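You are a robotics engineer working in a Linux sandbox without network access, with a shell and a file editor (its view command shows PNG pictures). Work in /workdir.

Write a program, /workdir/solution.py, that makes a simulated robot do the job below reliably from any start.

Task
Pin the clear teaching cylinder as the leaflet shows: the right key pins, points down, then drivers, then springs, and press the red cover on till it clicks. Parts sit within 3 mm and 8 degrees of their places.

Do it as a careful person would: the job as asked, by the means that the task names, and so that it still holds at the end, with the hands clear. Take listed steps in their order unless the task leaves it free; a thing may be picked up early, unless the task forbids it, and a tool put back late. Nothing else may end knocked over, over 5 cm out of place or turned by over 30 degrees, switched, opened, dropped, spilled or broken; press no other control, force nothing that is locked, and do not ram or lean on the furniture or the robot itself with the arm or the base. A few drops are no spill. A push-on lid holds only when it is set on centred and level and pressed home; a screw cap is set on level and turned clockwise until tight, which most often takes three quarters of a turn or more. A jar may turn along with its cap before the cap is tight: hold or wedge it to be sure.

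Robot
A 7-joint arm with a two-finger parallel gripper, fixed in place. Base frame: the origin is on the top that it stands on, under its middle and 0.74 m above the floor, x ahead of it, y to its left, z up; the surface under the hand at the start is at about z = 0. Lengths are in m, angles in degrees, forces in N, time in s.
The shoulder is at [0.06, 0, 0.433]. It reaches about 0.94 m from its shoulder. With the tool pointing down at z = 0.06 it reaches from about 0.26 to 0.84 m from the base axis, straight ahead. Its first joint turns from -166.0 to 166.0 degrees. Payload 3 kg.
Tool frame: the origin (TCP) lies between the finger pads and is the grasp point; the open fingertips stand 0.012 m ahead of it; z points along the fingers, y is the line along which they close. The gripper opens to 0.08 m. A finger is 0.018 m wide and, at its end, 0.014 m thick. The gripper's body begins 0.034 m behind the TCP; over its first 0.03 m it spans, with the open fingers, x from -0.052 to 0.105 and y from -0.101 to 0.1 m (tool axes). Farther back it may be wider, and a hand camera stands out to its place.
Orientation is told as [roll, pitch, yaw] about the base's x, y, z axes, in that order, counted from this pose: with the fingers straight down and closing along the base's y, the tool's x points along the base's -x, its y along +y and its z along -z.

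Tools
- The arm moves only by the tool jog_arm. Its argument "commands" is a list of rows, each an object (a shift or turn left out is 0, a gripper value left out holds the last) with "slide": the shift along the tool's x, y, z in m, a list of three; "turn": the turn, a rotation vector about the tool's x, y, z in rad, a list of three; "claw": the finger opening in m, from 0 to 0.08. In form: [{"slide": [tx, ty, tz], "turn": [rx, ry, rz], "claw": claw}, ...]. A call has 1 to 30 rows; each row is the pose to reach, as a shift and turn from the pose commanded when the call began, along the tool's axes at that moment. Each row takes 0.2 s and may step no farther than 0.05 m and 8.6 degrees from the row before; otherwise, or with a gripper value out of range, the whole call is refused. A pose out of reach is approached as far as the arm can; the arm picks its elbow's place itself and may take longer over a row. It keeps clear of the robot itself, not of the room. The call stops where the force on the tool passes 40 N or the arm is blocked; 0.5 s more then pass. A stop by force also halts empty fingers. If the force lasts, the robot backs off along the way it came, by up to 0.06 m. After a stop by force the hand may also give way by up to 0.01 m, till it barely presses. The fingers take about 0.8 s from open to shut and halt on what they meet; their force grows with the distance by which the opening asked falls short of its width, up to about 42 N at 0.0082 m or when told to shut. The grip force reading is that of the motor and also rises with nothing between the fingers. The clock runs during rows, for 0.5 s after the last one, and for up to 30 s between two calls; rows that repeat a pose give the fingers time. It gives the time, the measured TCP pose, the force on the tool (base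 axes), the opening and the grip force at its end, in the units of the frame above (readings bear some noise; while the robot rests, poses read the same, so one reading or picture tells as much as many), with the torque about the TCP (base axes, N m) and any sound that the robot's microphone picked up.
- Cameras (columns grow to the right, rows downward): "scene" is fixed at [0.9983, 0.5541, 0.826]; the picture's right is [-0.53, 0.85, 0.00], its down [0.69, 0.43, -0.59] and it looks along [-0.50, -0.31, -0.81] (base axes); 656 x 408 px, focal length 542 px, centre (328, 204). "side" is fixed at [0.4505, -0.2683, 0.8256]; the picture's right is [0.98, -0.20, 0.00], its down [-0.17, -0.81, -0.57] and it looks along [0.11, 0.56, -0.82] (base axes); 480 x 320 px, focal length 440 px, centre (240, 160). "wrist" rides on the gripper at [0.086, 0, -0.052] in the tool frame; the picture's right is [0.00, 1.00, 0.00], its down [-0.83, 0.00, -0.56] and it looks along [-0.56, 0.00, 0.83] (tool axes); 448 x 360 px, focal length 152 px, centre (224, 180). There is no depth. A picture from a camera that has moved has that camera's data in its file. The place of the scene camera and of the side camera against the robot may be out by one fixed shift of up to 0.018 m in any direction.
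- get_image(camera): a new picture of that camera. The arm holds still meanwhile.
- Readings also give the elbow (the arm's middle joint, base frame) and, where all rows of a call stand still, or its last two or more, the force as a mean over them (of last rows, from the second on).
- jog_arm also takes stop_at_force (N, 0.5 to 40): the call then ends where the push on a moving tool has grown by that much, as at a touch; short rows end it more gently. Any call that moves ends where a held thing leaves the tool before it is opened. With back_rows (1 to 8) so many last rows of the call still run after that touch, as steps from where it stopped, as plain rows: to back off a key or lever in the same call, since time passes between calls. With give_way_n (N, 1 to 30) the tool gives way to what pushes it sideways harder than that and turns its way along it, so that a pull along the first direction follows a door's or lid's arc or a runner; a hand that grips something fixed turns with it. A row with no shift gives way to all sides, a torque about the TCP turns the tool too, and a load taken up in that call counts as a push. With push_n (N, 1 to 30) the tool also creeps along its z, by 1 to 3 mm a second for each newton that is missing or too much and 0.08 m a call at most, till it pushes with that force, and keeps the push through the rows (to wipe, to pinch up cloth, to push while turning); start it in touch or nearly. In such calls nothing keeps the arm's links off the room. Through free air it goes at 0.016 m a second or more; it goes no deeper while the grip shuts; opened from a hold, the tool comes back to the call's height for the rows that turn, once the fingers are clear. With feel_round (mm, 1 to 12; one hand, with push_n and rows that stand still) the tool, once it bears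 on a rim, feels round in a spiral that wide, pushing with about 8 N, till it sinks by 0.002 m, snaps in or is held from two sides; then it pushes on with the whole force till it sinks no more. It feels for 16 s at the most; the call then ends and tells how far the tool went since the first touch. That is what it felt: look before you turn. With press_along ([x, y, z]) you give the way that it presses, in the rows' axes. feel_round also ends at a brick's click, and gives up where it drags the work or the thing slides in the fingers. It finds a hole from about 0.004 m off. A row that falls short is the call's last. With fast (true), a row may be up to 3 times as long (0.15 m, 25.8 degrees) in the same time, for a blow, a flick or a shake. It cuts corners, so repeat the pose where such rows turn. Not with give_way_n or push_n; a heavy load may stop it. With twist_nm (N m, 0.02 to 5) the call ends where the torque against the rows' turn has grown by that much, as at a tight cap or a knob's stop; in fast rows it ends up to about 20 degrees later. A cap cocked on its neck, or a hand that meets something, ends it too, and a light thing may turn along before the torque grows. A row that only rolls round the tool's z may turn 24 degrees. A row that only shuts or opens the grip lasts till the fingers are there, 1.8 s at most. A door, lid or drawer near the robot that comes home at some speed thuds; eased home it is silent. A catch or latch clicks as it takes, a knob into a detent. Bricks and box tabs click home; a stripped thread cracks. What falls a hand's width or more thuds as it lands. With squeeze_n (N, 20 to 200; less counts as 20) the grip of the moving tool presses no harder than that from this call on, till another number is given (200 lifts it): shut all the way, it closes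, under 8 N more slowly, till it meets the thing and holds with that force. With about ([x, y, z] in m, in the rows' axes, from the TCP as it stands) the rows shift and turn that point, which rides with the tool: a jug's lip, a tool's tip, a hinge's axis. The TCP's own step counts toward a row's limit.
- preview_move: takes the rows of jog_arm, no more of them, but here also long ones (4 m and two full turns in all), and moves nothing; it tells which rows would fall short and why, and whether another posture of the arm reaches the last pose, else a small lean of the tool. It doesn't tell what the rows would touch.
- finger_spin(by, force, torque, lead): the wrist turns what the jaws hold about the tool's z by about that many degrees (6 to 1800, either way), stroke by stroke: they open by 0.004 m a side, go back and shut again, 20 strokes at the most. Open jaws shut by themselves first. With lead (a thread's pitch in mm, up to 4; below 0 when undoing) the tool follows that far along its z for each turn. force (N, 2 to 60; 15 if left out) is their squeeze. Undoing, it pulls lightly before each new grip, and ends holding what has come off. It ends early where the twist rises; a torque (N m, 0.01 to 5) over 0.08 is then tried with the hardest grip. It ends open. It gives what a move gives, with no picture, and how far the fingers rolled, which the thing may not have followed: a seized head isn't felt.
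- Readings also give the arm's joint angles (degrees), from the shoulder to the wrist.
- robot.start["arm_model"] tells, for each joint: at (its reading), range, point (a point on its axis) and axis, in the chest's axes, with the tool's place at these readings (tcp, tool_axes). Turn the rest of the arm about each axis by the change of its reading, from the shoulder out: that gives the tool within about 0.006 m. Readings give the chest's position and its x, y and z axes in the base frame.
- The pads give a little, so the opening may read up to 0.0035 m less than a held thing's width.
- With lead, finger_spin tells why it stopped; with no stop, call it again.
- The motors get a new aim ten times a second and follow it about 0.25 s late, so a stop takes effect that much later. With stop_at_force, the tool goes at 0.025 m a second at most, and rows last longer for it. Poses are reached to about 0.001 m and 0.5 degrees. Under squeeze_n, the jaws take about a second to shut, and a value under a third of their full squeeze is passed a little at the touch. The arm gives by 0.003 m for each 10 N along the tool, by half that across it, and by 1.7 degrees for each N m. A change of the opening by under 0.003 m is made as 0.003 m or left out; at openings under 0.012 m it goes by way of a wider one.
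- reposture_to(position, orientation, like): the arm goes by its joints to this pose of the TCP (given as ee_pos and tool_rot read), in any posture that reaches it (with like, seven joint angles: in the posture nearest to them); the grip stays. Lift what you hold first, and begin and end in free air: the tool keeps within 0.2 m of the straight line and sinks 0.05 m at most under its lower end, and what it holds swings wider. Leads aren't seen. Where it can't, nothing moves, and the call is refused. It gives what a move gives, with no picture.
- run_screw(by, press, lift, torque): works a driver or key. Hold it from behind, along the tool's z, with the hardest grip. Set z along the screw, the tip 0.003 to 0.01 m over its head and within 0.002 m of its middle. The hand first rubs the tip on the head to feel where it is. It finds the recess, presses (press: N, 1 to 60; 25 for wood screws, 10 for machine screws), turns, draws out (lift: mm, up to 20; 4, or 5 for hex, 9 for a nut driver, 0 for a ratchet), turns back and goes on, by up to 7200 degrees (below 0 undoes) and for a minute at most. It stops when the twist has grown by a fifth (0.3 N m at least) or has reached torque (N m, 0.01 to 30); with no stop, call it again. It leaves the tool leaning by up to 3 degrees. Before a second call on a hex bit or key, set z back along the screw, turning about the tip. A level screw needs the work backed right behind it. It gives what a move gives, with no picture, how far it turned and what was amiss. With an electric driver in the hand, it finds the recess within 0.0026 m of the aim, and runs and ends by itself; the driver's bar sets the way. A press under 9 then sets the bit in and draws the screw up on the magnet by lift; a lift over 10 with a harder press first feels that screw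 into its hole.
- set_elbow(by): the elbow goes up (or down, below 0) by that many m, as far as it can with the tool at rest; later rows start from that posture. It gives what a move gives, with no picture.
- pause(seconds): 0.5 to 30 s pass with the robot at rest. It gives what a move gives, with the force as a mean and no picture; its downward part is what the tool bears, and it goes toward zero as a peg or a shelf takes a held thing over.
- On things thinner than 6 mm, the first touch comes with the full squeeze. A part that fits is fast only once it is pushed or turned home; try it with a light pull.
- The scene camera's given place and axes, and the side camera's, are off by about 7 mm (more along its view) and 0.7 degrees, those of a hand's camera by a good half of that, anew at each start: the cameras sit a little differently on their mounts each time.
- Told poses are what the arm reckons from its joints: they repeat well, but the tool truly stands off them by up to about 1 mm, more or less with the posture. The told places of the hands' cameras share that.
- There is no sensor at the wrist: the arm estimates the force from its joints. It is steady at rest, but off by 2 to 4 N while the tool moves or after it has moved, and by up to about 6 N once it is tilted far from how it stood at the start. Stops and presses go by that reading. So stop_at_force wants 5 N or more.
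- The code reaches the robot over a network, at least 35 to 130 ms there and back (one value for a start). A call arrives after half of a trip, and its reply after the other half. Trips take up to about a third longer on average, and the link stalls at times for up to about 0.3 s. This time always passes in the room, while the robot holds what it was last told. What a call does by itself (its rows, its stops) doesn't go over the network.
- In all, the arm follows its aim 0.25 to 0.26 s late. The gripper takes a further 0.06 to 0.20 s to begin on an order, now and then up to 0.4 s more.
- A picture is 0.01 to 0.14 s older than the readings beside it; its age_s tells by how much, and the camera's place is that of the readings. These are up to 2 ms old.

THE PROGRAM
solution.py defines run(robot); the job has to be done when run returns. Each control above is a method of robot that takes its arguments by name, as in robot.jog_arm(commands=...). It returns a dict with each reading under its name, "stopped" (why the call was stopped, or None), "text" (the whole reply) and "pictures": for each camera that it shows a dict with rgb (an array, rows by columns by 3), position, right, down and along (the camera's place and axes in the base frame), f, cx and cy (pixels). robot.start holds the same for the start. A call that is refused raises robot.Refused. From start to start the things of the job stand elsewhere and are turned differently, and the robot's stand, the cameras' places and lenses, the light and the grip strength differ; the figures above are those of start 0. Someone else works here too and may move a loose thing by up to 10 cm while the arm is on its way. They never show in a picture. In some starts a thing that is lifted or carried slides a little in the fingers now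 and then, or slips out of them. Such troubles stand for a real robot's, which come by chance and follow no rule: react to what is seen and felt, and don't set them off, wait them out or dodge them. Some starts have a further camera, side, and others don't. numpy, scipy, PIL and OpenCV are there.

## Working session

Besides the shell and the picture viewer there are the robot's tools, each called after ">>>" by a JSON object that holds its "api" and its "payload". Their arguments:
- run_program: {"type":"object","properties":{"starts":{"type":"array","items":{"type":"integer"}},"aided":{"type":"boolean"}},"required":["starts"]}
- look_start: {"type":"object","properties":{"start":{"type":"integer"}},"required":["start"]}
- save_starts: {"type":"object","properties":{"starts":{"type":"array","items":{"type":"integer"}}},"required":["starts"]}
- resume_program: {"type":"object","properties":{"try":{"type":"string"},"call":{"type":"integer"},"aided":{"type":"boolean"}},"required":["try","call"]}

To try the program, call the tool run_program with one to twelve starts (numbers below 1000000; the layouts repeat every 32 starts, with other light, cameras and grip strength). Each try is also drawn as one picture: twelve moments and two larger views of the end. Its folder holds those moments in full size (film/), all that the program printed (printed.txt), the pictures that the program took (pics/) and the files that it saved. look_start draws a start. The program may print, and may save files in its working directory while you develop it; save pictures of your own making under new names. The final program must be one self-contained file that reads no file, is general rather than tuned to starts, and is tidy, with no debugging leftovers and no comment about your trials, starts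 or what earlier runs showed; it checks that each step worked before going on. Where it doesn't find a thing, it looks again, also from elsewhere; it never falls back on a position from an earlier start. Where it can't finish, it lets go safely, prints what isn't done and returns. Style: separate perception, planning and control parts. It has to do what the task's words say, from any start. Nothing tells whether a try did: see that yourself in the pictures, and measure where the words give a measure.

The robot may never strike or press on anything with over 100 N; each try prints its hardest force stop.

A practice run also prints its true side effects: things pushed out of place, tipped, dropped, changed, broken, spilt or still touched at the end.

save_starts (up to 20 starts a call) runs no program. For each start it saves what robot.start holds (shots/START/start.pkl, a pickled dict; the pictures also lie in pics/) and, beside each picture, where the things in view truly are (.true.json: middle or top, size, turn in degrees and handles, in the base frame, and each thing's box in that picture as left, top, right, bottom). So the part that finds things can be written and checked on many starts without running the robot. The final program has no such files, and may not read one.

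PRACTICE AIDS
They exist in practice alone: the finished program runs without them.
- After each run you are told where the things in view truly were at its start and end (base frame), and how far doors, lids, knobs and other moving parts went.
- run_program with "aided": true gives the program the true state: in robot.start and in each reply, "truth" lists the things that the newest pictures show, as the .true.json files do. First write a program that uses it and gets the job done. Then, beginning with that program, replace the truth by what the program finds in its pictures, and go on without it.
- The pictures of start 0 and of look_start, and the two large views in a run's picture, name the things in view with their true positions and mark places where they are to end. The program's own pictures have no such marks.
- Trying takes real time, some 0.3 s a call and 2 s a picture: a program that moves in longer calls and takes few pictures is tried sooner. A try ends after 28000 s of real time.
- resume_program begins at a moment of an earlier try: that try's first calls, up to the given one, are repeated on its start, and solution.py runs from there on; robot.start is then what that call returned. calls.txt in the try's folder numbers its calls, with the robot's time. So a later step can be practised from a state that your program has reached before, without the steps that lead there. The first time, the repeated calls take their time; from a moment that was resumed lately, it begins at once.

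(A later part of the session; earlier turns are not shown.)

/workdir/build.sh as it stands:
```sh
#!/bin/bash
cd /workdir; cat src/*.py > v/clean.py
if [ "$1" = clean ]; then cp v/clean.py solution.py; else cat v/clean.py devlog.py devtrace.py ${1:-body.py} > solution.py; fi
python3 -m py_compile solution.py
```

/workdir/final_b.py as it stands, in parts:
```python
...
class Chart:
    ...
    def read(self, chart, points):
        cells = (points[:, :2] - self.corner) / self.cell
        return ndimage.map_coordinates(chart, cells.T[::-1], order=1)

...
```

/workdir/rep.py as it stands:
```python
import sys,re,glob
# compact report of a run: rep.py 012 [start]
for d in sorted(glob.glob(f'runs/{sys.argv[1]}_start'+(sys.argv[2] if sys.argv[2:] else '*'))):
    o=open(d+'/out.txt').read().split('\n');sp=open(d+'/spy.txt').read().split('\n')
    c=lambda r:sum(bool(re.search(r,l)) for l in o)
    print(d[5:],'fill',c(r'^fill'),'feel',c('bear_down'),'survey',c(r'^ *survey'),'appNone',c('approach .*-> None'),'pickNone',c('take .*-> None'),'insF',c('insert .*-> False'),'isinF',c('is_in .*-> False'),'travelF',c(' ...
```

>>> {"api": "run_program", "payload": {"starts": [238,239,240,241,242,243,244,245,246,247], "aided": true}}

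```text
start 238: the program ran to its end; ended at 938 s after 564 calls; force stops 0; side effects: none; picture: runs/060_start238/film.png
truly, at the start (base frame, m): green key pin middle [0.566, 0.269, 0.018], turned 47.0 degrees; brass driver pin middle [0.424, 0.046, 0.015], turned 44.0 degrees; pin spring middle [0.725, 0.237, 0.012], turned -34.0 degrees; red key pin middle [0.507, 0.204, 0.015], turned 47.0 degrees; brass driver pin middle [0.395, 0.077, 0.015], turned 44.0 degrees; pin spring middle [0.685, 0.305, 0.012], turned -168.0 degrees; purple key pin middle [0.607, 0.126, 0.017], turned 116.0 degrees; brass driver pin middle [0.366, 0.107, 0.015], turned 44.0 degrees; pin spring middle [0.598, 0.343, 0.016], turned 45.0 degrees; yellow key pin middle [0.537, 0.237, 0.017], turned 47.0 degrees; brass driver pin middle [0.337, 0.137, 0.015], turned 44.0 degrees; pin spring middle [0.568, 0.373, 0.016], turned 45.0 degrees; blue key pin middle [0.549, 0.082, 0.016], turned 50.0 degrees; brass driver pin middle [0.242, 0.241, 0.011], turned -15.0 degrees; pin spring middle [0.507, 0.441, 0.007], turned -149.0 degrees; red spring cover middle [0.707, 0.368, 0.008], turned 123.0 degrees
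truly, at the end (base frame, m): green key pin middle [0.416, 0.253, 0.067], turned 59.0 degrees; brass driver pin middle [0.475, 0.312, 0.092], turned 170.0 degrees; pin spring middle [0.416, 0.253, 0.115], turned 56.0 degrees; red key pin middle [0.431, 0.268, 0.07], turned 56.0 degrees; brass driver pin middle [0.431, 0.268, 0.092], turned 133.0 degrees; pin spring middle [0.475, 0.313, 0.115], turned -91.0 degrees; purple key pin middle [0.446, 0.282, 0.064], turned -138.0 degrees; brass driver pin middle [0.446, 0.283, 0.092], turned 124.0 degrees; pin spring middle [0.445, 0.283, 0.115], turned 120.0 degrees; yellow key pin middle [0.46, 0.298, 0.069], turned 50.0 degrees; brass driver pin middle [0.416, 0.254, 0.092], turned 148.0 degrees; pin spring middle [0.431, 0.268, 0.115], turned -31.0 degrees; blue key pin middle [0.475, 0.312, 0.066], turned 147.0 degrees; brass driver pin middle [0.46, 0.298, 0.092], turned 57.0 degrees; pin spring middle [0.461, 0.298, 0.115], turned -150.0 degrees; red spring cover middle [0.446, 0.283, 0.129], turned 45.0 degrees
solution.py:2326: UserWarning: Gimbal lock detected. Setting third angle to zero since it is not possible to uniquely determine all angles.
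  self.set_cover_down(held, place)
Done: the key pins, drivers and springs are in, and the cover has clicked.

start 239: the program ran to its end; ended at 1597 s after 904 calls; force stops 0; side effects: none; picture: runs/060_start239/film.png
truly, at the start (base frame, m): green key pin middle [0.566, -0.323, 0.018], turned 0.0 degrees; brass driver pin middle [0.281, -0.324, 0.015], turned -12.0 degrees; pin spring middle [0.737, -0.334, 0.012], turned -87.0 degrees; red key pin middle [0.478, -0.323, 0.015], turned 0.0 degrees; brass driver pin middle [0.29, -0.283, 0.015], turned -12.0 degrees; pin spring middle [0.619, -0.355, 0.012], turned -107.0 degrees; purple key pin middle [0.499, -0.439, 0.017], turned -142.0 degrees; brass driver pin middle [0.299, -0.242, 0.015], turned -12.0 degrees; pin spring middle [0.625, -0.315, 0.012], turned -26.0 degrees; yellow key pin middle [0.522, -0.323, 0.017], turned 0.0 degrees; brass driver pin middle [0.308, -0.201, 0.015], turned -12.0 degrees; pin spring middle [0.665, -0.238, 0.016], turned 0.0 degrees; blue key pin middle [0.353, -0.409, 0.016], turned -50.0 degrees; brass driver pin middle [0.317, -0.16, 0.015], turned -12.0 degrees; pin spring middle [0.593, -0.105, 0.012], turned 153.0 degrees; red spring cover middle [0.776, -0.199, 0.008], turned 37.0 degrees
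truly, at the end (base frame, m): green key pin middle [0.466, -0.215, 0.067], turned 11.0 degrees; brass driver pin middle [0.487, -0.215, 0.092], turned -77.0 degrees; red key pin middle [0.488, -0.215, 0.07], turned 1.0 degrees; brass driver pin middle [0.467, -0.215, 0.092], turned -79.0 degrees; pin spring middle [0.53, -0.215, 0.115], turned 170.0 degrees; purple key pin middle [0.508, -0.214, 0.064], turned 144.0 degrees; brass driver pin middle [0.55, -0.214, 0.092], turned -77.0 degrees; pin spring middle [0.508, -0.214, 0.115], turned -64.0 degrees; yellow key pin middle [0.53, -0.215, 0.069], turned 1.0 degrees; brass driver pin middle [0.509, -0.215, 0.092], turned -117.0 degrees; pin spring middle [0.487, -0.214, 0.115], turned 62.0 degrees; blue key pin middle [0.551, -0.214, 0.066], turned -132.0 degrees; brass driver pin middle [0.529, -0.214, 0.092], turned -96.0 degrees; pin spring middle [0.466, -0.215, 0.115], turned 138.0 degrees; red spring cover middle [0.509, -0.214, 0.128], turned -179.0 degrees; teaching cylinder middle [0.488, -0.215, 0.064], turned 1.0 degrees
solution.py:2326: UserWarning: Gimbal lock detected. Setting third angle to zero since it is not possible to uniquely determine all angles.
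  self.set_cover_down(held, place)
Done: the key pins, drivers and springs are in, and the cover has clicked.

start 240: the program ran to its end; ended at 1004 s after 590 calls; force stops 1, the hardest at 40 N; side effects: none; picture: runs/060_start240/film.png
truly, at the start (base frame, m): green key pin middle [0.632, 0.267, 0.018], turned 46.0 degrees; brass driver pin middle [0.471, 0.039, 0.015], turned 48.0 degrees; pin spring middle [0.669, 0.122, 0.012], turned -54.0 degrees; red key pin middle [0.572, 0.203, 0.015], turned 46.0 degrees; brass driver pin middle [0.44, 0.067, 0.015], turned 48.0 degrees; pin spring middle [0.696, 0.309, 0.016], turned 46.0 degrees; purple key pin middle [0.63, 0.108, 0.017], turned -99.0 degrees; brass driver pin middle [0.409, 0.095, 0.015], turned 48.0 degrees; pin spring middle [0.666, 0.338, 0.016], turned 46.0 degrees; yellow key pin middle [0.602, 0.235, 0.017], turned 46.0 degrees; brass driver pin middle [0.377, 0.123, 0.015], turned 48.0 degrees; pin spring middle [0.566, 0.439, 0.012], turned 55.0 degrees; blue key pin middle [0.497, 0.11, 0.016], turned -162.0 degrees; brass driver pin middle [0.344, 0.219, 0.011], turned -91.0 degrees; pin spring middle [0.565, 0.373, 0.007], turned -43.0 degrees; red spring cover middle [0.721, 0.435, 0.008], turned 151.0 degrees
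truly, at the end (base frame, m): green key pin middle [0.486, 0.253, 0.067], turned 46.0 degrees; brass driver pin middle [0.545, 0.312, 0.092], turned 142.0 degrees; pin spring middle [0.515, 0.282, 0.115], turned 46.0 degrees; red key pin middle [0.5, 0.267, 0.07], turned 49.0 degrees; brass driver pin middle [0.515, 0.282, 0.092], turned 146.0 degrees; pin spring middle [0.53, 0.297, 0.115], turned 127.0 degrees; purple key pin middle [0.515, 0.282, 0.064], turned -2.0 degrees; brass driver pin middle [0.501, 0.267, 0.092], turned 145.0 degrees; pin spring middle [0.545, 0.311, 0.115], turned 120.0 degrees; yellow key pin middle [0.53, 0.297, 0.069], turned 49.0 degrees; brass driver pin middle [0.53, 0.297, 0.092], turned 124.0 degrees; pin spring middle [0.501, 0.267, 0.115], turned 140.0 degrees; blue key pin middle [0.545, 0.312, 0.066], turned -92.0 degrees; brass driver pin middle [0.486, 0.252, 0.092], turned -146.0 degrees; pin spring middle [0.486, 0.252, 0.115], turned -31.0 degrees; red spring cover middle [0.515, 0.282, 0.128], turned 45.0 degrees
solution.py:2326: UserWarning: Gimbal lock detected. Setting third angle to zero since it is not possible to uniquely determine all angles.
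  self.set_cover_down(held, place)
Done: the key pins, drivers and springs are in, and the cover has clicked.

start 241: the program ran to its end; ended at 874 s after 482 calls; force stops 2, the hardest at 40 N; side effects: none; picture: runs/060_start241/film.png
truly, at the start (base frame, m): green key pin middle [0.24, 0.54, 0.018], turned -137.0 degrees; brass driver pin middle [0.398, 0.714, 0.015], turned -142.0 degrees; pin spring middle [0.065, 0.511, 0.012], turned -142.0 degrees; red key pin middle [0.305, 0.6, 0.015], turned -137.0 degrees; brass driver pin middle [0.424, 0.681, 0.015], turned -142.0 degrees; pin spring middle [0.15, 0.465, 0.016], turned -135.0 degrees; purple key pin middle [0.254, 0.621, 0.021], turned -137.0 degrees; brass driver pin middle [0.45, 0.648, 0.015], turned -142.0 degrees; pin spring middle [0.199, 0.487, 0.012], turned 28.0 degrees; yellow key pin middle [0.273, 0.57, 0.017], turned -137.0 degrees; brass driver pin middle [0.476, 0.615, 0.015], turned -142.0 degrees; pin spring middle [0.245, 0.412, 0.012], turned 64.0 degrees; blue key pin middle [0.216, 0.683, 0.016], turned 48.0 degrees; brass driver pin middle [0.5, 0.505, 0.011], turned 49.0 degrees; pin spring middle [0.394, 0.347, 0.012], turned -112.0 degrees; red spring cover middle [0.043, 0.407, 0.008], turned -102.0 degrees
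truly, at the end (base frame, m): green key pin middle [0.36, 0.518, 0.067], turned 9.0 degrees; brass driver pin middle [0.344, 0.503, 0.092], turned -90.0 degrees; pin spring middle [0.359, 0.518, 0.115], turned -129.0 degrees; red key pin middle [0.345, 0.503, 0.07], turned 31.0 degrees; brass driver pin middle [0.314, 0.474, 0.092], turned -126.0 degrees; pin spring middle [0.345, 0.504, 0.115], turned -123.0 degrees; purple key pin middle [0.329, 0.489, 0.064], turned -103.0 degrees; brass driver pin middle [0.329, 0.489, 0.092], turned -104.0 degrees; pin spring middle [0.329, 0.489, 0.115], turned -49.0 degrees; yellow key pin middle [0.314, 0.474, 0.069], turned 32.0 degrees; brass driver pin middle [0.298, 0.46, 0.092], turned -79.0 degrees; blue key pin middle [0.299, 0.46, 0.066], turned 77.0 degrees; brass driver pin middle [0.359, 0.518, 0.092], turned 48.0 degrees; red spring cover middle [0.329, 0.489, 0.128], turned 44.0 degrees; teaching cylinder middle [0.344, 0.503, 0.064], turned -136.0 degrees; pink key pin middle [0.222, 0.59, 0.023], turned -137.0 degrees
Done: the key pins, drivers and springs are in, and the cover has clicked.

start 242: the program ran to its end; ended at 919 s after 566 calls; force stops 1, the hardest at 40 N; side effects: none; picture: runs/060_start242/film.png
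truly, at the start (base frame, m): green key pin middle [0.629, 0.245, 0.014], turned -45.0 degrees; brass driver pin middle [0.4, 0.0, 0.015], turned 32.0 degrees; pin spring middle [0.702, 0.194, 0.012], turned 41.0 degrees; red key pin middle [0.531, 0.145, 0.015], turned 45.0 degrees; brass driver pin middle [0.378, 0.035, 0.015], turned 32.0 degrees; pin spring middle [0.663, 0.278, 0.016], turned 45.0 degrees; purple key pin middle [0.472, 0.073, 0.017], turned -17.0 degrees; brass driver pin middle [0.356, 0.071, 0.015], turned 32.0 degrees; pin spring middle [0.633, 0.308, 0.016], turned 45.0 degrees; yellow key pin middle [0.562, 0.176, 0.017], turned 45.0 degrees; brass driver pin middle [0.334, 0.106, 0.015], turned 32.0 degrees; pin spring middle [0.603, 0.337, 0.016], turned 45.0 degrees; blue key pin middle [0.647, 0.092, 0.016], turned 24.0 degrees; brass driver pin middle [0.341, 0.276, 0.011], turned 148.0 degrees; pin spring middle [0.5, 0.401, 0.012], turned -66.0 degrees; red spring cover middle [0.723, 0.388, 0.008], turned 177.0 degrees
truly, at the end (base frame, m): green key pin middle [0.451, 0.218, 0.067], turned -125.0 degrees; brass driver pin middle [0.511, 0.276, 0.092], turned -42.0 degrees; red key pin middle [0.465, 0.232, 0.07], turned 56.0 degrees; brass driver pin middle [0.466, 0.232, 0.092], turned 124.0 degrees; purple key pin middle [0.481, 0.247, 0.064], turned 53.0 degrees; brass driver pin middle [0.48, 0.247, 0.092], turned 124.0 degrees; yellow key pin middle [0.495, 0.261, 0.069], turned 39.0 degrees; brass driver pin middle [0.496, 0.261, 0.092], turned -20.0 degrees; blue key pin middle [0.51, 0.277, 0.066], turned 124.0 degrees; brass driver pin middle [0.45, 0.217, 0.092], turned 170.0 degrees; red spring cover middle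 [0.48, 0.247, 0.128], turned 45.0 degrees; teaching cylinder middle [0.466, 0.232, 0.064], turned 45.0 degrees; orange key pin middle [0.5, 0.114, 0.014], turned 44.0 degrees; pink key pin middle [0.614, 0.154, 0.023], turned 44.0 degrees; numbered pin rack middle [0.568, 0.139, 0.006], turned 44.0 degrees; spring rack middle [0.633, 0.307, 0.006], turned 45.0 degrees
solution.py:2326: UserWarning: Gimbal lock detected. Setting third angle to zero since it is not possible to uniquely determine all angles.
  self.set_cover_down(held, place)
Done: the key pins, drivers and springs are in, and the cover has clicked.

start 243: the program ran to its end; ended at 1183 s after 677 calls; force stops 0; side effects: none; picture: runs/060_start243/film.png
truly, at the start (base frame, m): green key pin middle [0.635, 0.247, 0.014], turned -17.0 degrees; brass driver pin middle [0.428, -0.006, 0.015], turned 34.0 degrees; pin spring middle [0.725, 0.338, 0.012], turned -125.0 degrees; red key pin middle [0.485, 0.175, 0.015], turned 45.0 degrees; brass driver pin middle [0.405, 0.029, 0.015], turned 34.0 degrees; pin spring middle [0.623, 0.347, 0.016], turned 43.0 degrees; purple key pin middle [0.657, 0.206, 0.017], turned -107.0 degrees; brass driver pin middle [0.382, 0.064, 0.015], turned 34.0 degrees; pin spring middle [0.594, 0.27, 0.012], turned -103.0 degrees; yellow key pin middle [0.516, 0.206, 0.017], turned 45.0 degrees; brass driver pin middle [0.359, 0.099, 0.015], turned 34.0 degrees; pin spring middle [0.566, 0.409, 0.016], turned 43.0 degrees; blue key pin middle [0.568, 0.089, 0.016], turned -71.0 degrees; brass driver pin middle [0.265, 0.236, 0.011], turned 162.0 degrees; pin spring middle [0.376, 0.37, 0.012], turned -168.0 degrees; red spring cover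 middle [0.66, 0.501, 0.008], turned 20.0 degrees
truly, at the end (base frame, m): green key pin middle [0.416, 0.254, 0.067], turned 66.0 degrees; brass driver pin middle [0.431, 0.268, 0.092], turned -34.0 degrees; pin spring middle [0.416, 0.254, 0.115], turned -43.0 degrees; red key pin middle [0.431, 0.268, 0.07], turned 16.0 degrees; brass driver pin middle [0.475, 0.313, 0.092], turned -32.0 degrees; pin spring middle [0.46, 0.297, 0.115], turned 121.0 degrees; purple key pin middle [0.445, 0.283, 0.064], turned -11.0 degrees; brass driver pin middle [0.461, 0.298, 0.092], turned 125.0 degrees; pin spring middle [0.445, 0.282, 0.115], turned -173.0 degrees; yellow key pin middle [0.461, 0.298, 0.069], turned 46.0 degrees; brass driver pin middle [0.445, 0.283, 0.092], turned 124.0 degrees; pin spring middle [0.431, 0.268, 0.115], turned 96.0 degrees; blue key pin middle [0.475, 0.313, 0.066], turned 36.0 degrees; brass driver pin middle [0.416, 0.253, 0.092], turned 114.0 degrees; pin spring middle [0.475, 0.312, 0.115], turned -160.0 degrees; red spring cover middle [0.445, 0.283, 0.128], turned 45.0 degrees
solution.py:2326: UserWarning: Gimbal lock detected. Setting third angle to zero since it is not possible to uniquely determine all angles.
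  self.set_cover_down(held, place)
Done: the key pins, drivers and springs are in, and the cover has clicked.

start 244: the program ran to its end; ended at 903 s after 541 calls; force stops 3, the hardest at 40 N; side effects: none; picture: runs/060_start244/film.png
truly, at the start (base frame, m): green key pin middle [0.483, 0.271, 0.018], turned -179.0 degrees; brass driver pin middle [0.731, 0.254, 0.015], turned 171.0 degrees; pin spring middle [0.365, 0.362, 0.007], turned 177.0 degrees; red key pin middle [0.571, 0.271, 0.015], turned -179.0 degrees; brass driver pin middle [0.725, 0.212, 0.015], turned 171.0 degrees; pin spring middle [0.267, 0.2, 0.012], turned 171.0 degrees; purple key pin middle [0.526, 0.36, 0.017], turned 99.0 degrees; brass driver pin middle [0.719, 0.17, 0.015], turned 171.0 degrees; pin spring middle [0.385, 0.23, 0.016], turned 180.0 degrees; yellow key pin middle [0.527, 0.271, 0.017], turned -179.0 degrees; brass driver pin middle [0.712, 0.129, 0.015], turned 171.0 degrees; pin spring middle [0.36, 0.061, 0.012], turned -108.0 degrees; blue key pin middle [0.689, 0.309, 0.016], turned -61.0 degrees; brass driver pin middle [0.706, 0.087, 0.015], turned 171.0 degrees; pin spring middle [0.466, 0.016, 0.012], turned 94.0 degrees; red spring cover middle [0.243, 0.319, 0.008], turned -113.0 degrees
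truly, at the end (base frame, m): green key pin middle [0.576, 0.163, 0.067], turned 168.0 degrees; brass driver pin middle [0.533, 0.163, 0.092], turned -126.0 degrees; red key pin middle [0.555, 0.163, 0.07], turned -20.0 degrees; brass driver pin middle [0.576, 0.163, 0.092], turned -168.0 degrees; pin spring middle [0.534, 0.162, 0.115], turned -160.0 degrees; purple key pin middle [0.534, 0.162, 0.064], turned 122.0 degrees; brass driver pin middle [0.492, 0.163, 0.092], turned -139.0 degrees; pin spring middle [0.492, 0.163, 0.115], turned 166.0 degrees; yellow key pin middle [0.513, 0.163, 0.069], turned -12.0 degrees; brass driver pin middle [0.514, 0.163, 0.092], turned 80.0 degrees; pin spring middle [0.576, 0.163, 0.115], turned -39.0 degrees; blue key pin middle [0.492, 0.163, 0.066], turned -28.0 degrees; brass driver pin middle [0.555, 0.163, 0.092], turned 172.0 degrees; pin spring middle [0.555, 0.163, 0.115], turned 73.0 degrees; red spring cover middle [0.534, 0.163, 0.128], turned 0.0 degrees; teaching cylinder middle [0.555, 0.163, 0.064], turned -180.0 degrees
solution.py:2326: UserWarning: Gimbal lock detected. Setting third angle to zero since it is not possible to uniquely determine all angles.
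  self.set_cover_down(held, place)
Done: the key pins, drivers and springs are in, and the cover has clicked.

start 245: the program ran to its end; ended at 1444 s after 765 calls; force stops 2, the hardest at 40 N; side effects: none; picture: runs/060_start245/film.png
truly, at the start (base frame, m): green key pin middle [0.605, 0.399, 0.014], turned 7.0 degrees; brass driver pin middle [0.459, 0.132, 0.015], turned 39.0 degrees; pin spring middle [0.692, 0.39, 0.016], turned 45.0 degrees; red key pin middle [0.534, 0.248, 0.015], turned 45.0 degrees; brass driver pin middle [0.432, 0.164, 0.015], turned 39.0 degrees; pin spring middle [0.663, 0.419, 0.016], turned 45.0 degrees; purple key pin middle [0.585, 0.228, 0.021], turned 45.0 degrees; brass driver pin middle [0.405, 0.196, 0.015], turned 39.0 degrees; pin spring middle [0.657, 0.466, 0.012], turned -29.0 degrees; yellow key pin middle [0.565, 0.279, 0.017], turned 45.0 degrees; brass driver pin middle [0.329, 0.382, 0.011], turned 125.0 degrees; pin spring middle [0.603, 0.479, 0.016], turned 45.0 degrees; blue key pin middle [0.554, 0.197, 0.02], turned 45.0 degrees; brass driver pin middle [0.292, 0.364, 0.011], turned -29.0 degrees; pin spring middle [0.466, 0.534, 0.012], turned -39.0 degrees; red spring cover middle [0.628, 0.605, 0.008], turned 126.0 degrees
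truly, at the end (base frame, m): green key pin middle [0.45, 0.359, 0.067], turned 112.0 degrees; brass driver pin middle [0.495, 0.402, 0.092], turned 119.0 degrees; red key pin middle [0.465, 0.374, 0.07], turned 118.0 degrees; brass driver pin middle [0.51, 0.418, 0.092], turned 123.0 degrees; purple key pin middle [0.481, 0.388, 0.064], turned 119.0 degrees; brass driver pin middle [0.481, 0.388, 0.092], turned 115.0 degrees; yellow key pin middle [0.496, 0.402, 0.069], turned 80.0 degrees; brass driver pin middle [0.451, 0.359, 0.092], turned 78.0 degrees; blue key pin middle [0.511, 0.418, 0.066], turned 127.0 degrees; brass driver pin middle [0.465, 0.373, 0.092], turned 2.0 degrees; red spring cover middle [0.48, 0.388, 0.128], turned 45.0 degrees; teaching cylinder middle [0.466, 0.373, 0.064], turned 45.0 degrees; orange key pin middle [0.503, 0.217, 0.014], turned 45.0 degrees; pink key pin middle [0.616, 0.258, 0.023], turned 45.0 degrees; spring rack middle [0.634, 0.448, 0.006], turned 45.0 degrees; numbered pin rack middle [0.57, 0.242, 0.006], turned 45.0 degrees
solution.py:2326: UserWarning: Gimbal lock detected. Setting third angle to zero since it is not possible to uniquely determine all angles.
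  self.set_cover_down(held, place)
Done: the key pins, drivers and springs are in, and the cover has clicked.

start 246: the program ran to its end; ended at 1024 s after 576 calls; force stops 4, the hardest at 40 N; side effects: none; picture: runs/060_start246/film.png
truly, at the start (base frame, m): green key pin middle [0.319, 0.478, 0.018], turned -137.0 degrees; brass driver pin middle [0.493, 0.638, 0.015], turned -133.0 degrees; pin spring middle [0.23, 0.497, 0.012], turned -41.0 degrees; red key pin middle [0.383, 0.538, 0.015], turned -137.0 degrees; brass driver pin middle [0.523, 0.609, 0.015], turned -133.0 degrees; pin spring middle [0.221, 0.394, 0.016], turned -135.0 degrees; purple key pin middle [0.333, 0.56, 0.021], turned -137.0 degrees; brass driver pin middle [0.554, 0.58, 0.015], turned -133.0 degrees; pin spring middle [0.268, 0.402, 0.012], turned -135.0 degrees; yellow key pin middle [0.351, 0.508, 0.017], turned -137.0 degrees; brass driver pin middle [0.585, 0.552, 0.015], turned -133.0 degrees; pin spring middle [0.386, 0.276, 0.012], turned 162.0 degrees; blue key pin middle [0.342, 0.661, 0.016], turned -90.0 degrees; brass driver pin middle [0.553, 0.416, 0.011], turned -46.0 degrees; pin spring middle [0.366, 0.196, 0.012], turned -136.0 degrees; red spring cover middle [0.103, 0.326, 0.008], turned 66.0 degrees
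truly, at the end (base frame, m): green key pin middle [0.43, 0.45, 0.067], turned -147.0 degrees; brass driver pin middle [0.402, 0.42, 0.092], turned -63.0 degrees; pin spring middle [0.416, 0.435, 0.115], turned 22.0 degrees; red key pin middle [0.416, 0.435, 0.07], turned -153.0 degrees; brass driver pin middle [0.43, 0.45, 0.092], turned -102.0 degrees; pin spring middle [0.387, 0.405, 0.115], turned -120.0 degrees; purple key pin middle [0.401, 0.419, 0.064], turned -92.0 degrees; pin spring middle [0.373, 0.39, 0.115], turned 146.0 degrees; yellow key pin middle [0.387, 0.405, 0.069], turned -142.0 degrees; pin spring middle [0.401, 0.42, 0.115], turned 161.0 degrees; blue key pin middle [0.373, 0.39, 0.066], turned -56.0 degrees; pin spring middle [0.431, 0.45, 0.115], turned -145.0 degrees; red spring cover middle [0.401, 0.42, 0.129], turned 46.0 degrees; teaching cylinder middle [0.416, 0.435, 0.064], turned -134.0 degrees; pink key pin middle [0.301, 0.529, 0.023], turned -137.0 degrees; orange key pin middle [0.416, 0.567, 0.014], turned -137.0 degrees
solution.py:2326: UserWarning: Gimbal lock detected. Setting third angle to zero since it is not possible to uniquely determine all angles.
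  self.set_cover_down(held, place)
Done: the key pins, drivers and springs are in, and the cover has clicked.

start 247: the program ran to its end; ended at 923 s after 541 calls; force stops 3, the hardest at 40 N; side effects: pin pink on the floor; picture: runs/060_start247/film.png
truly, at the start (base frame, m): green key pin middle [0.67, 0.255, 0.018], turned 40.0 degrees; brass driver pin middle [0.436, 0.166, 0.015], turned 67.0 degrees; pin spring middle [0.808, 0.276, 0.012], turned -156.0 degrees; red key pin middle [0.603, 0.198, 0.015], turned 40.0 degrees; brass driver pin middle [0.397, 0.183, 0.015], turned 67.0 degrees; pin spring middle [0.733, 0.349, 0.016], turned 45.0 degrees; purple key pin middle [0.652, 0.174, 0.021], turned 40.0 degrees; brass driver pin middle [0.359, 0.199, 0.015], turned 67.0 degrees; pin spring middle [0.704, 0.378, 0.016], turned 45.0 degrees; yellow key pin middle [0.637, 0.227, 0.017], turned 40.0 degrees; brass driver pin middle [0.32, 0.216, 0.015], turned 67.0 degrees; pin spring middle [0.674, 0.408, 0.016], turned 45.0 degrees; blue key pin middle [0.482, 0.074, 0.016], turned -157.0 degrees; brass driver pin middle [0.281, 0.233, 0.015], turned 67.0 degrees; pin spring middle [0.567, 0.485, 0.012], turned -90.0 degrees; red spring cover middle [0.741, 0.471, 0.008], turned 109.0 degrees
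truly, at the end (base frame, m): green key pin middle [0.521, 0.287, 0.067], turned 80.0 degrees; brass driver pin middle [0.566, 0.331, 0.092], turned -12.0 degrees; pin spring middle [0.521, 0.286, 0.115], turned -73.0 degrees; red key pin middle [0.536, 0.301, 0.07], turned 79.0 degrees; pin spring middle [0.565, 0.331, 0.115], turned 128.0 degrees; purple key pin middle [0.551, 0.317, 0.064], turned 128.0 degrees; brass driver pin middle [0.536, 0.302, 0.092], turned 144.0 degrees; pin spring middle [0.55, 0.316, 0.115], turned 121.0 degrees; yellow key pin middle [0.566, 0.332, 0.069], turned 72.0 degrees; brass driver pin middle [0.55, 0.316, 0.092], turned 133.0 degrees; pin spring middle [0.58, 0.346, 0.115], turned 105.0 degrees; blue key pin middle [0.58, 0.347, 0.066], turned -54.0 degrees; pin spring middle [0.535, 0.302, 0.115], turned -15.0 degrees; red spring cover middle [0.55, 0.317, 0.128], turned 45.0 degrees; teaching cylinder middle [0.536, 0.302, 0.064], turned 45.0 degrees; orange key pin middle [0.569, 0.17, 0.014], turned 40.0 degrees
solution.py:2326: UserWarning: Gimbal lock detected. Setting third angle to zero since it is not possible to uniquely determine all angles.
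  self.set_cover_down(held, place)
Done: the key pins, drivers and springs are in, and the cover has clicked.
```

```bash
cd /workdir; python3 rep.py 060 | cut -c1-330; grep -n "as_euler" src/*.py devtrace.py | cut -c1-140; grep -n "DROP\|survey\|take_cover\|set_cover_down\|drag_cover" runs/060_start247/out.txt | sed 's/driver(.*orange/.. orange/' | cut -c1-230
```

```text
060_start238 fill 15 feel 4 survey 5 appNone 1 pickNone 0 insF 0 isinF 0 travelF 0 moveF 0 elbow 0 heard [('373', 'thud'), ('504', 'thud'), ('558', 'snap')] hard [] left [] []
060_start239 fill 15 feel 5 survey 8 appNone 3 pickNone 0 insF 1 isinF 1 travelF 1 moveF 3 elbow 0 heard [('132', 'thud'), ('282', 'thud'), ('512', 'thud'), ('684', 'thud'), ('778', 'thud'), ('898', 'snap')] hard [] left ['132', '282', '549'] []
060_start240 fill 15 feel 10 survey 4 appNone 0 pickNone 0 insF 0 isinF 0 travelF 0 moveF 1 elbow 0 heard [('365', 'thud'), ('410', 'thud'), ('584', 'snap')] hard [('1', '40')] left [] []
060_start241 fill 15 feel 5 survey 4 appNone 0 pickNone 0 insF 0 isinF 0 travelF 0 moveF 0 elbow 0 heard [('343', 'thud'), ('379', 'thud'), ('422', 'thud'), ('476', 'snap')] hard [('2', '40')] left [] []
060_start242 fill 15 feel 3 survey 4 appNone 0 pickNone 0 insF 0 isinF 0 travelF 0 moveF 0 elbow 0 heard [('349', 'thud'), ('389', 'thud'), ('431', 'thud'), ('560', 'snap')] hard [('1', '40')] left [] []
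060_start243 fill 15 feel 8 survey 4 appNone 0 pickNone 0 insF 0 isinF 0 travelF 0 moveF 0 elbow 0 heard [('671', 'snap')] hard [] left [] []
060_start244 fill 15 feel 11 survey 4 appNone 0 pickNone 0 insF 0 isinF 0 travelF 0 moveF 0 elbow 0 heard [('339', 'thud'), ('373', 'thud'), ('422', 'thud'), ('535', 'snap')] hard [('3', '40')] left [] []
060_start245 fill 15 feel 8 survey 6 appNone 0 pickNone 0 insF 0 isinF 0 travelF 0 moveF 2 elbow 0 heard [('383', 'thud'), ('491', 'thud'), ('759', 'snap')] hard [('2', '40')] left [] []
060_start246 fill 15 feel 5 survey 5 appNone 1 pickNone 0 insF 0 isinF 0 travelF 0 moveF 0 elbow 0 heard [('375', 'thud'), ('428', 'thud'), ('474', 'thud'), ('570', 'snap')] hard [('4', '40')] left [] []
060_start247 fill 15 feel 8 survey 4 appNone 0 pickNone 0 insF 0 isinF 0 travelF 0 moveF 1 elbow 0 heard [('344', 'thud'), ('390', 'thud'), ('535', 'snap')] hard [('3', '40')] left [] []
src/n_plan.py:384:        roll, pitch, yaw = Rotation.from_matrix(place.axes @ held.axes.T @ FINGERS_DOWN).as_euler("xyz")
src/p_arm.py:61:            angles = Rotation.from_matrix(tool @ FINGERS_DOWN).as_euler("xyz", degrees=True)
devtrace.py:10:    if isinstance(x,Solid): return 'S(%s|%s)'%(' '.join('%.1f'%v for v in x.centre*1e3),' '.join('%.1f'%v for v in Rotation.f
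4: survey #43-43 [14] -> None F(552.1 318.7 45.0) S(741.5 471.9 8.9|-0.1 -0.2 108.6) 1 2 blue(483.0 74.0 15.5 0.66) red(603.0 198.0 15.0 0.50) green(671.4 255.4 18.0 0.44) orange(571.2 169.2 13.5 0.49) purple(652.5 174.5 21.0 0.44
142:  drag_cover #324-334 P(736.5 471.6 31.3|35 -20 0) P(642.3 497.1 29.2|95 -2 0) -> None S(646.2 496.4 8.2|0.2 -0.2 162.6) true [0.645, 0.495, 0.008] yaw 163.0 tilt 0 z [0.0, 0.016]
146:  take_cover #335-342 opt[None P(634.8 500.0 16.2|-17 0 0) g48] -> S(-11.9 -0.6 8.9|-179.9 0.6 -0.1)
147:DROP 1 s 0.23 P(629.0 439.3 180.0|-3 -0 0) [0.142 0.031 0.18 ]
149:  survey #374-374 [10] -> None F(551.3 316.9 45.3) S(630.0 428.5 18.0|0.0 0.0 164.5) 1 2 orange(569.7 170.2 13.5 0.40) pink(685.4 201.2 22.5 0.29)
152:  take_cover #374-379 opt[None P(665.1 418.7 27.4|-16 10 0) g48] -> None
156:  take_cover #380-386 opt[None P(662.9 421.9 33.0|-14 10 0) g50] -> S(33.6 -0.1 20.0|173.9 -17.1 -0.1)
157:DROP 2 s 0.86 P(633.0 335.6 180.0|32 15 0) [ 0.071 -0.045  0.18 ]
159:  survey #417-417 [10] -> None F(551.3 316.9 45.3) S(621.7 192.1 19.5|-0.1 0.1 151.4) 1 2 orange(570.3 169.2 13.5 0.51)
162:  take_cover #417-423 opt[None P(621.7 192.1 27.5|151 0 0) g48] -> S(0.8 -0.3 7.5|179.9 -0.9 179.8)
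163:DROP 3 s 0.51 P(624.5 409.7 180.0|11 -1 0) [0.117 0.013 0.18 ]
165:  survey #464-464 [10] -> None F(551.3 316.9 45.3) S(639.1 415.5 19.6|-0.1 0.1 65.9) 1 2 orange(570.5 171.0 13.5 0.47)
168:  take_cover #464-468 opt[None P(654.0 448.7 28.9|66 10 0) g48] -> None
172:  take_cover #469-475 opt[None P(653.8 448.6 28.9|66 10 0) g48] -> S(34.3 -0.0 15.8|0.7 9.6 -179.8)
174:  set_cover_down #475-483 S(34.3 -0.0 15.8|0.7 9.6 -179.8) S(467.8 19.6 8.0|-180.0 0.0 65.8) -> None
178:  take_cover #484-490 opt[None P(488.1 64.7 17.0|66 37 0) g48] -> S(34.1 0.5 37.4|0.0 37.0 -179.8)
180:  set_cover_down #490-497 S(34.1 0.5 37.4|0.0 37.0 -179.8) S(510.0 62.2 65.5|-114.2 -90.0 0.0) -> None
184:  take_cover #498-505 opt[None P(513.5 69.9 115.0|66 68 0) g48] -> S(-43.4 -0.3 26.4|179.6 22.0 -0.1)
186:  set_cover_down #505-514 S(-43.4 -0.3 26.4|179.6 22.0 -0.1) S(509.8 104.6 8.0|-0.0 -0.0 -69.2) -> None
190:  take_cover #515-521 opt[None P(509.8 104.6 16.0|111 0 0) g48] -> S(0.1 0.3 8.1|179.9 0.2 -0.2)
```

```bash
cd /workdir; ./build.sh clean; cp solution.py final_c.py; diff final_b.py final_c.py; wc -l solution.py; awk 'length>120' solution.py | wc -l; grep -n "print(\|open(\|truth\|pickle" solution.py; python3 - <<'E'
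import ast,re
s=open('/workdir/solution.py').read();t=ast.parse(s)
names=[n.name for n in ast.walk(t) if isinstance(n,(ast.FunctionDef,ast.ClassDef))]
print('unused:',[n for n in names if len(re.findall(r'\b'+n+r'\b',s))<2 and not n.startswith('__')])
E
```

```text
219a220,223
> def corner_shift(cover, other):
>     return np.abs(cover.at(COVER_CORNERS) - other.at(COVER_CORNERS)).max()
> 
> 
808,809c812,813
< def fit_cover(views, guess, leeway):
<     """The cover near a guess; None if it isn't there."""
---
> def fit_cover(views, guess, leeway, share=0.7):
>     """The cover near a guess; None unless that share of its outline is there."""
814c818
<     return cover if (misses < 0.8).mean() > 0.7 else None
---
>     return cover if (misses < 0.8).mean() > share else None
834a839,844
> def fit_half_hidden(view, guess):
>     """The cover behind a board or in its shade, if what shows of it bears a guess out."""
>     cover = fit_cover([view], guess, leeway_against(guess, UP, 0.003, 0.03), share=0.45)
>     return cover if cover and corner_shift(cover, guess) < 0.004 else None
> 
> 
853a864,865
>     if cover is None and guess.centre[2] < TOP_Z / 2:
>         cover = fit_half_hidden(view, guess)
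2217c2229,2231
<         if seen is None or np.abs(seen.at(COVER_CORNERS) - planned.at(COVER_CORNERS)).max() > 0.006:
---
>         if seen is None:
>             self.bench.failed_poses.append(pose)
>         if seen is None or corner_shift(seen, planned) > 0.006:
2373 solution.py
0
2368:        print("Done: the key pins, drivers and springs are in, and the cover has clicked.")
2371:        print(f"Stopped: {reason}. Not done: {', '.join(left)}.")
unused: ['run']
```

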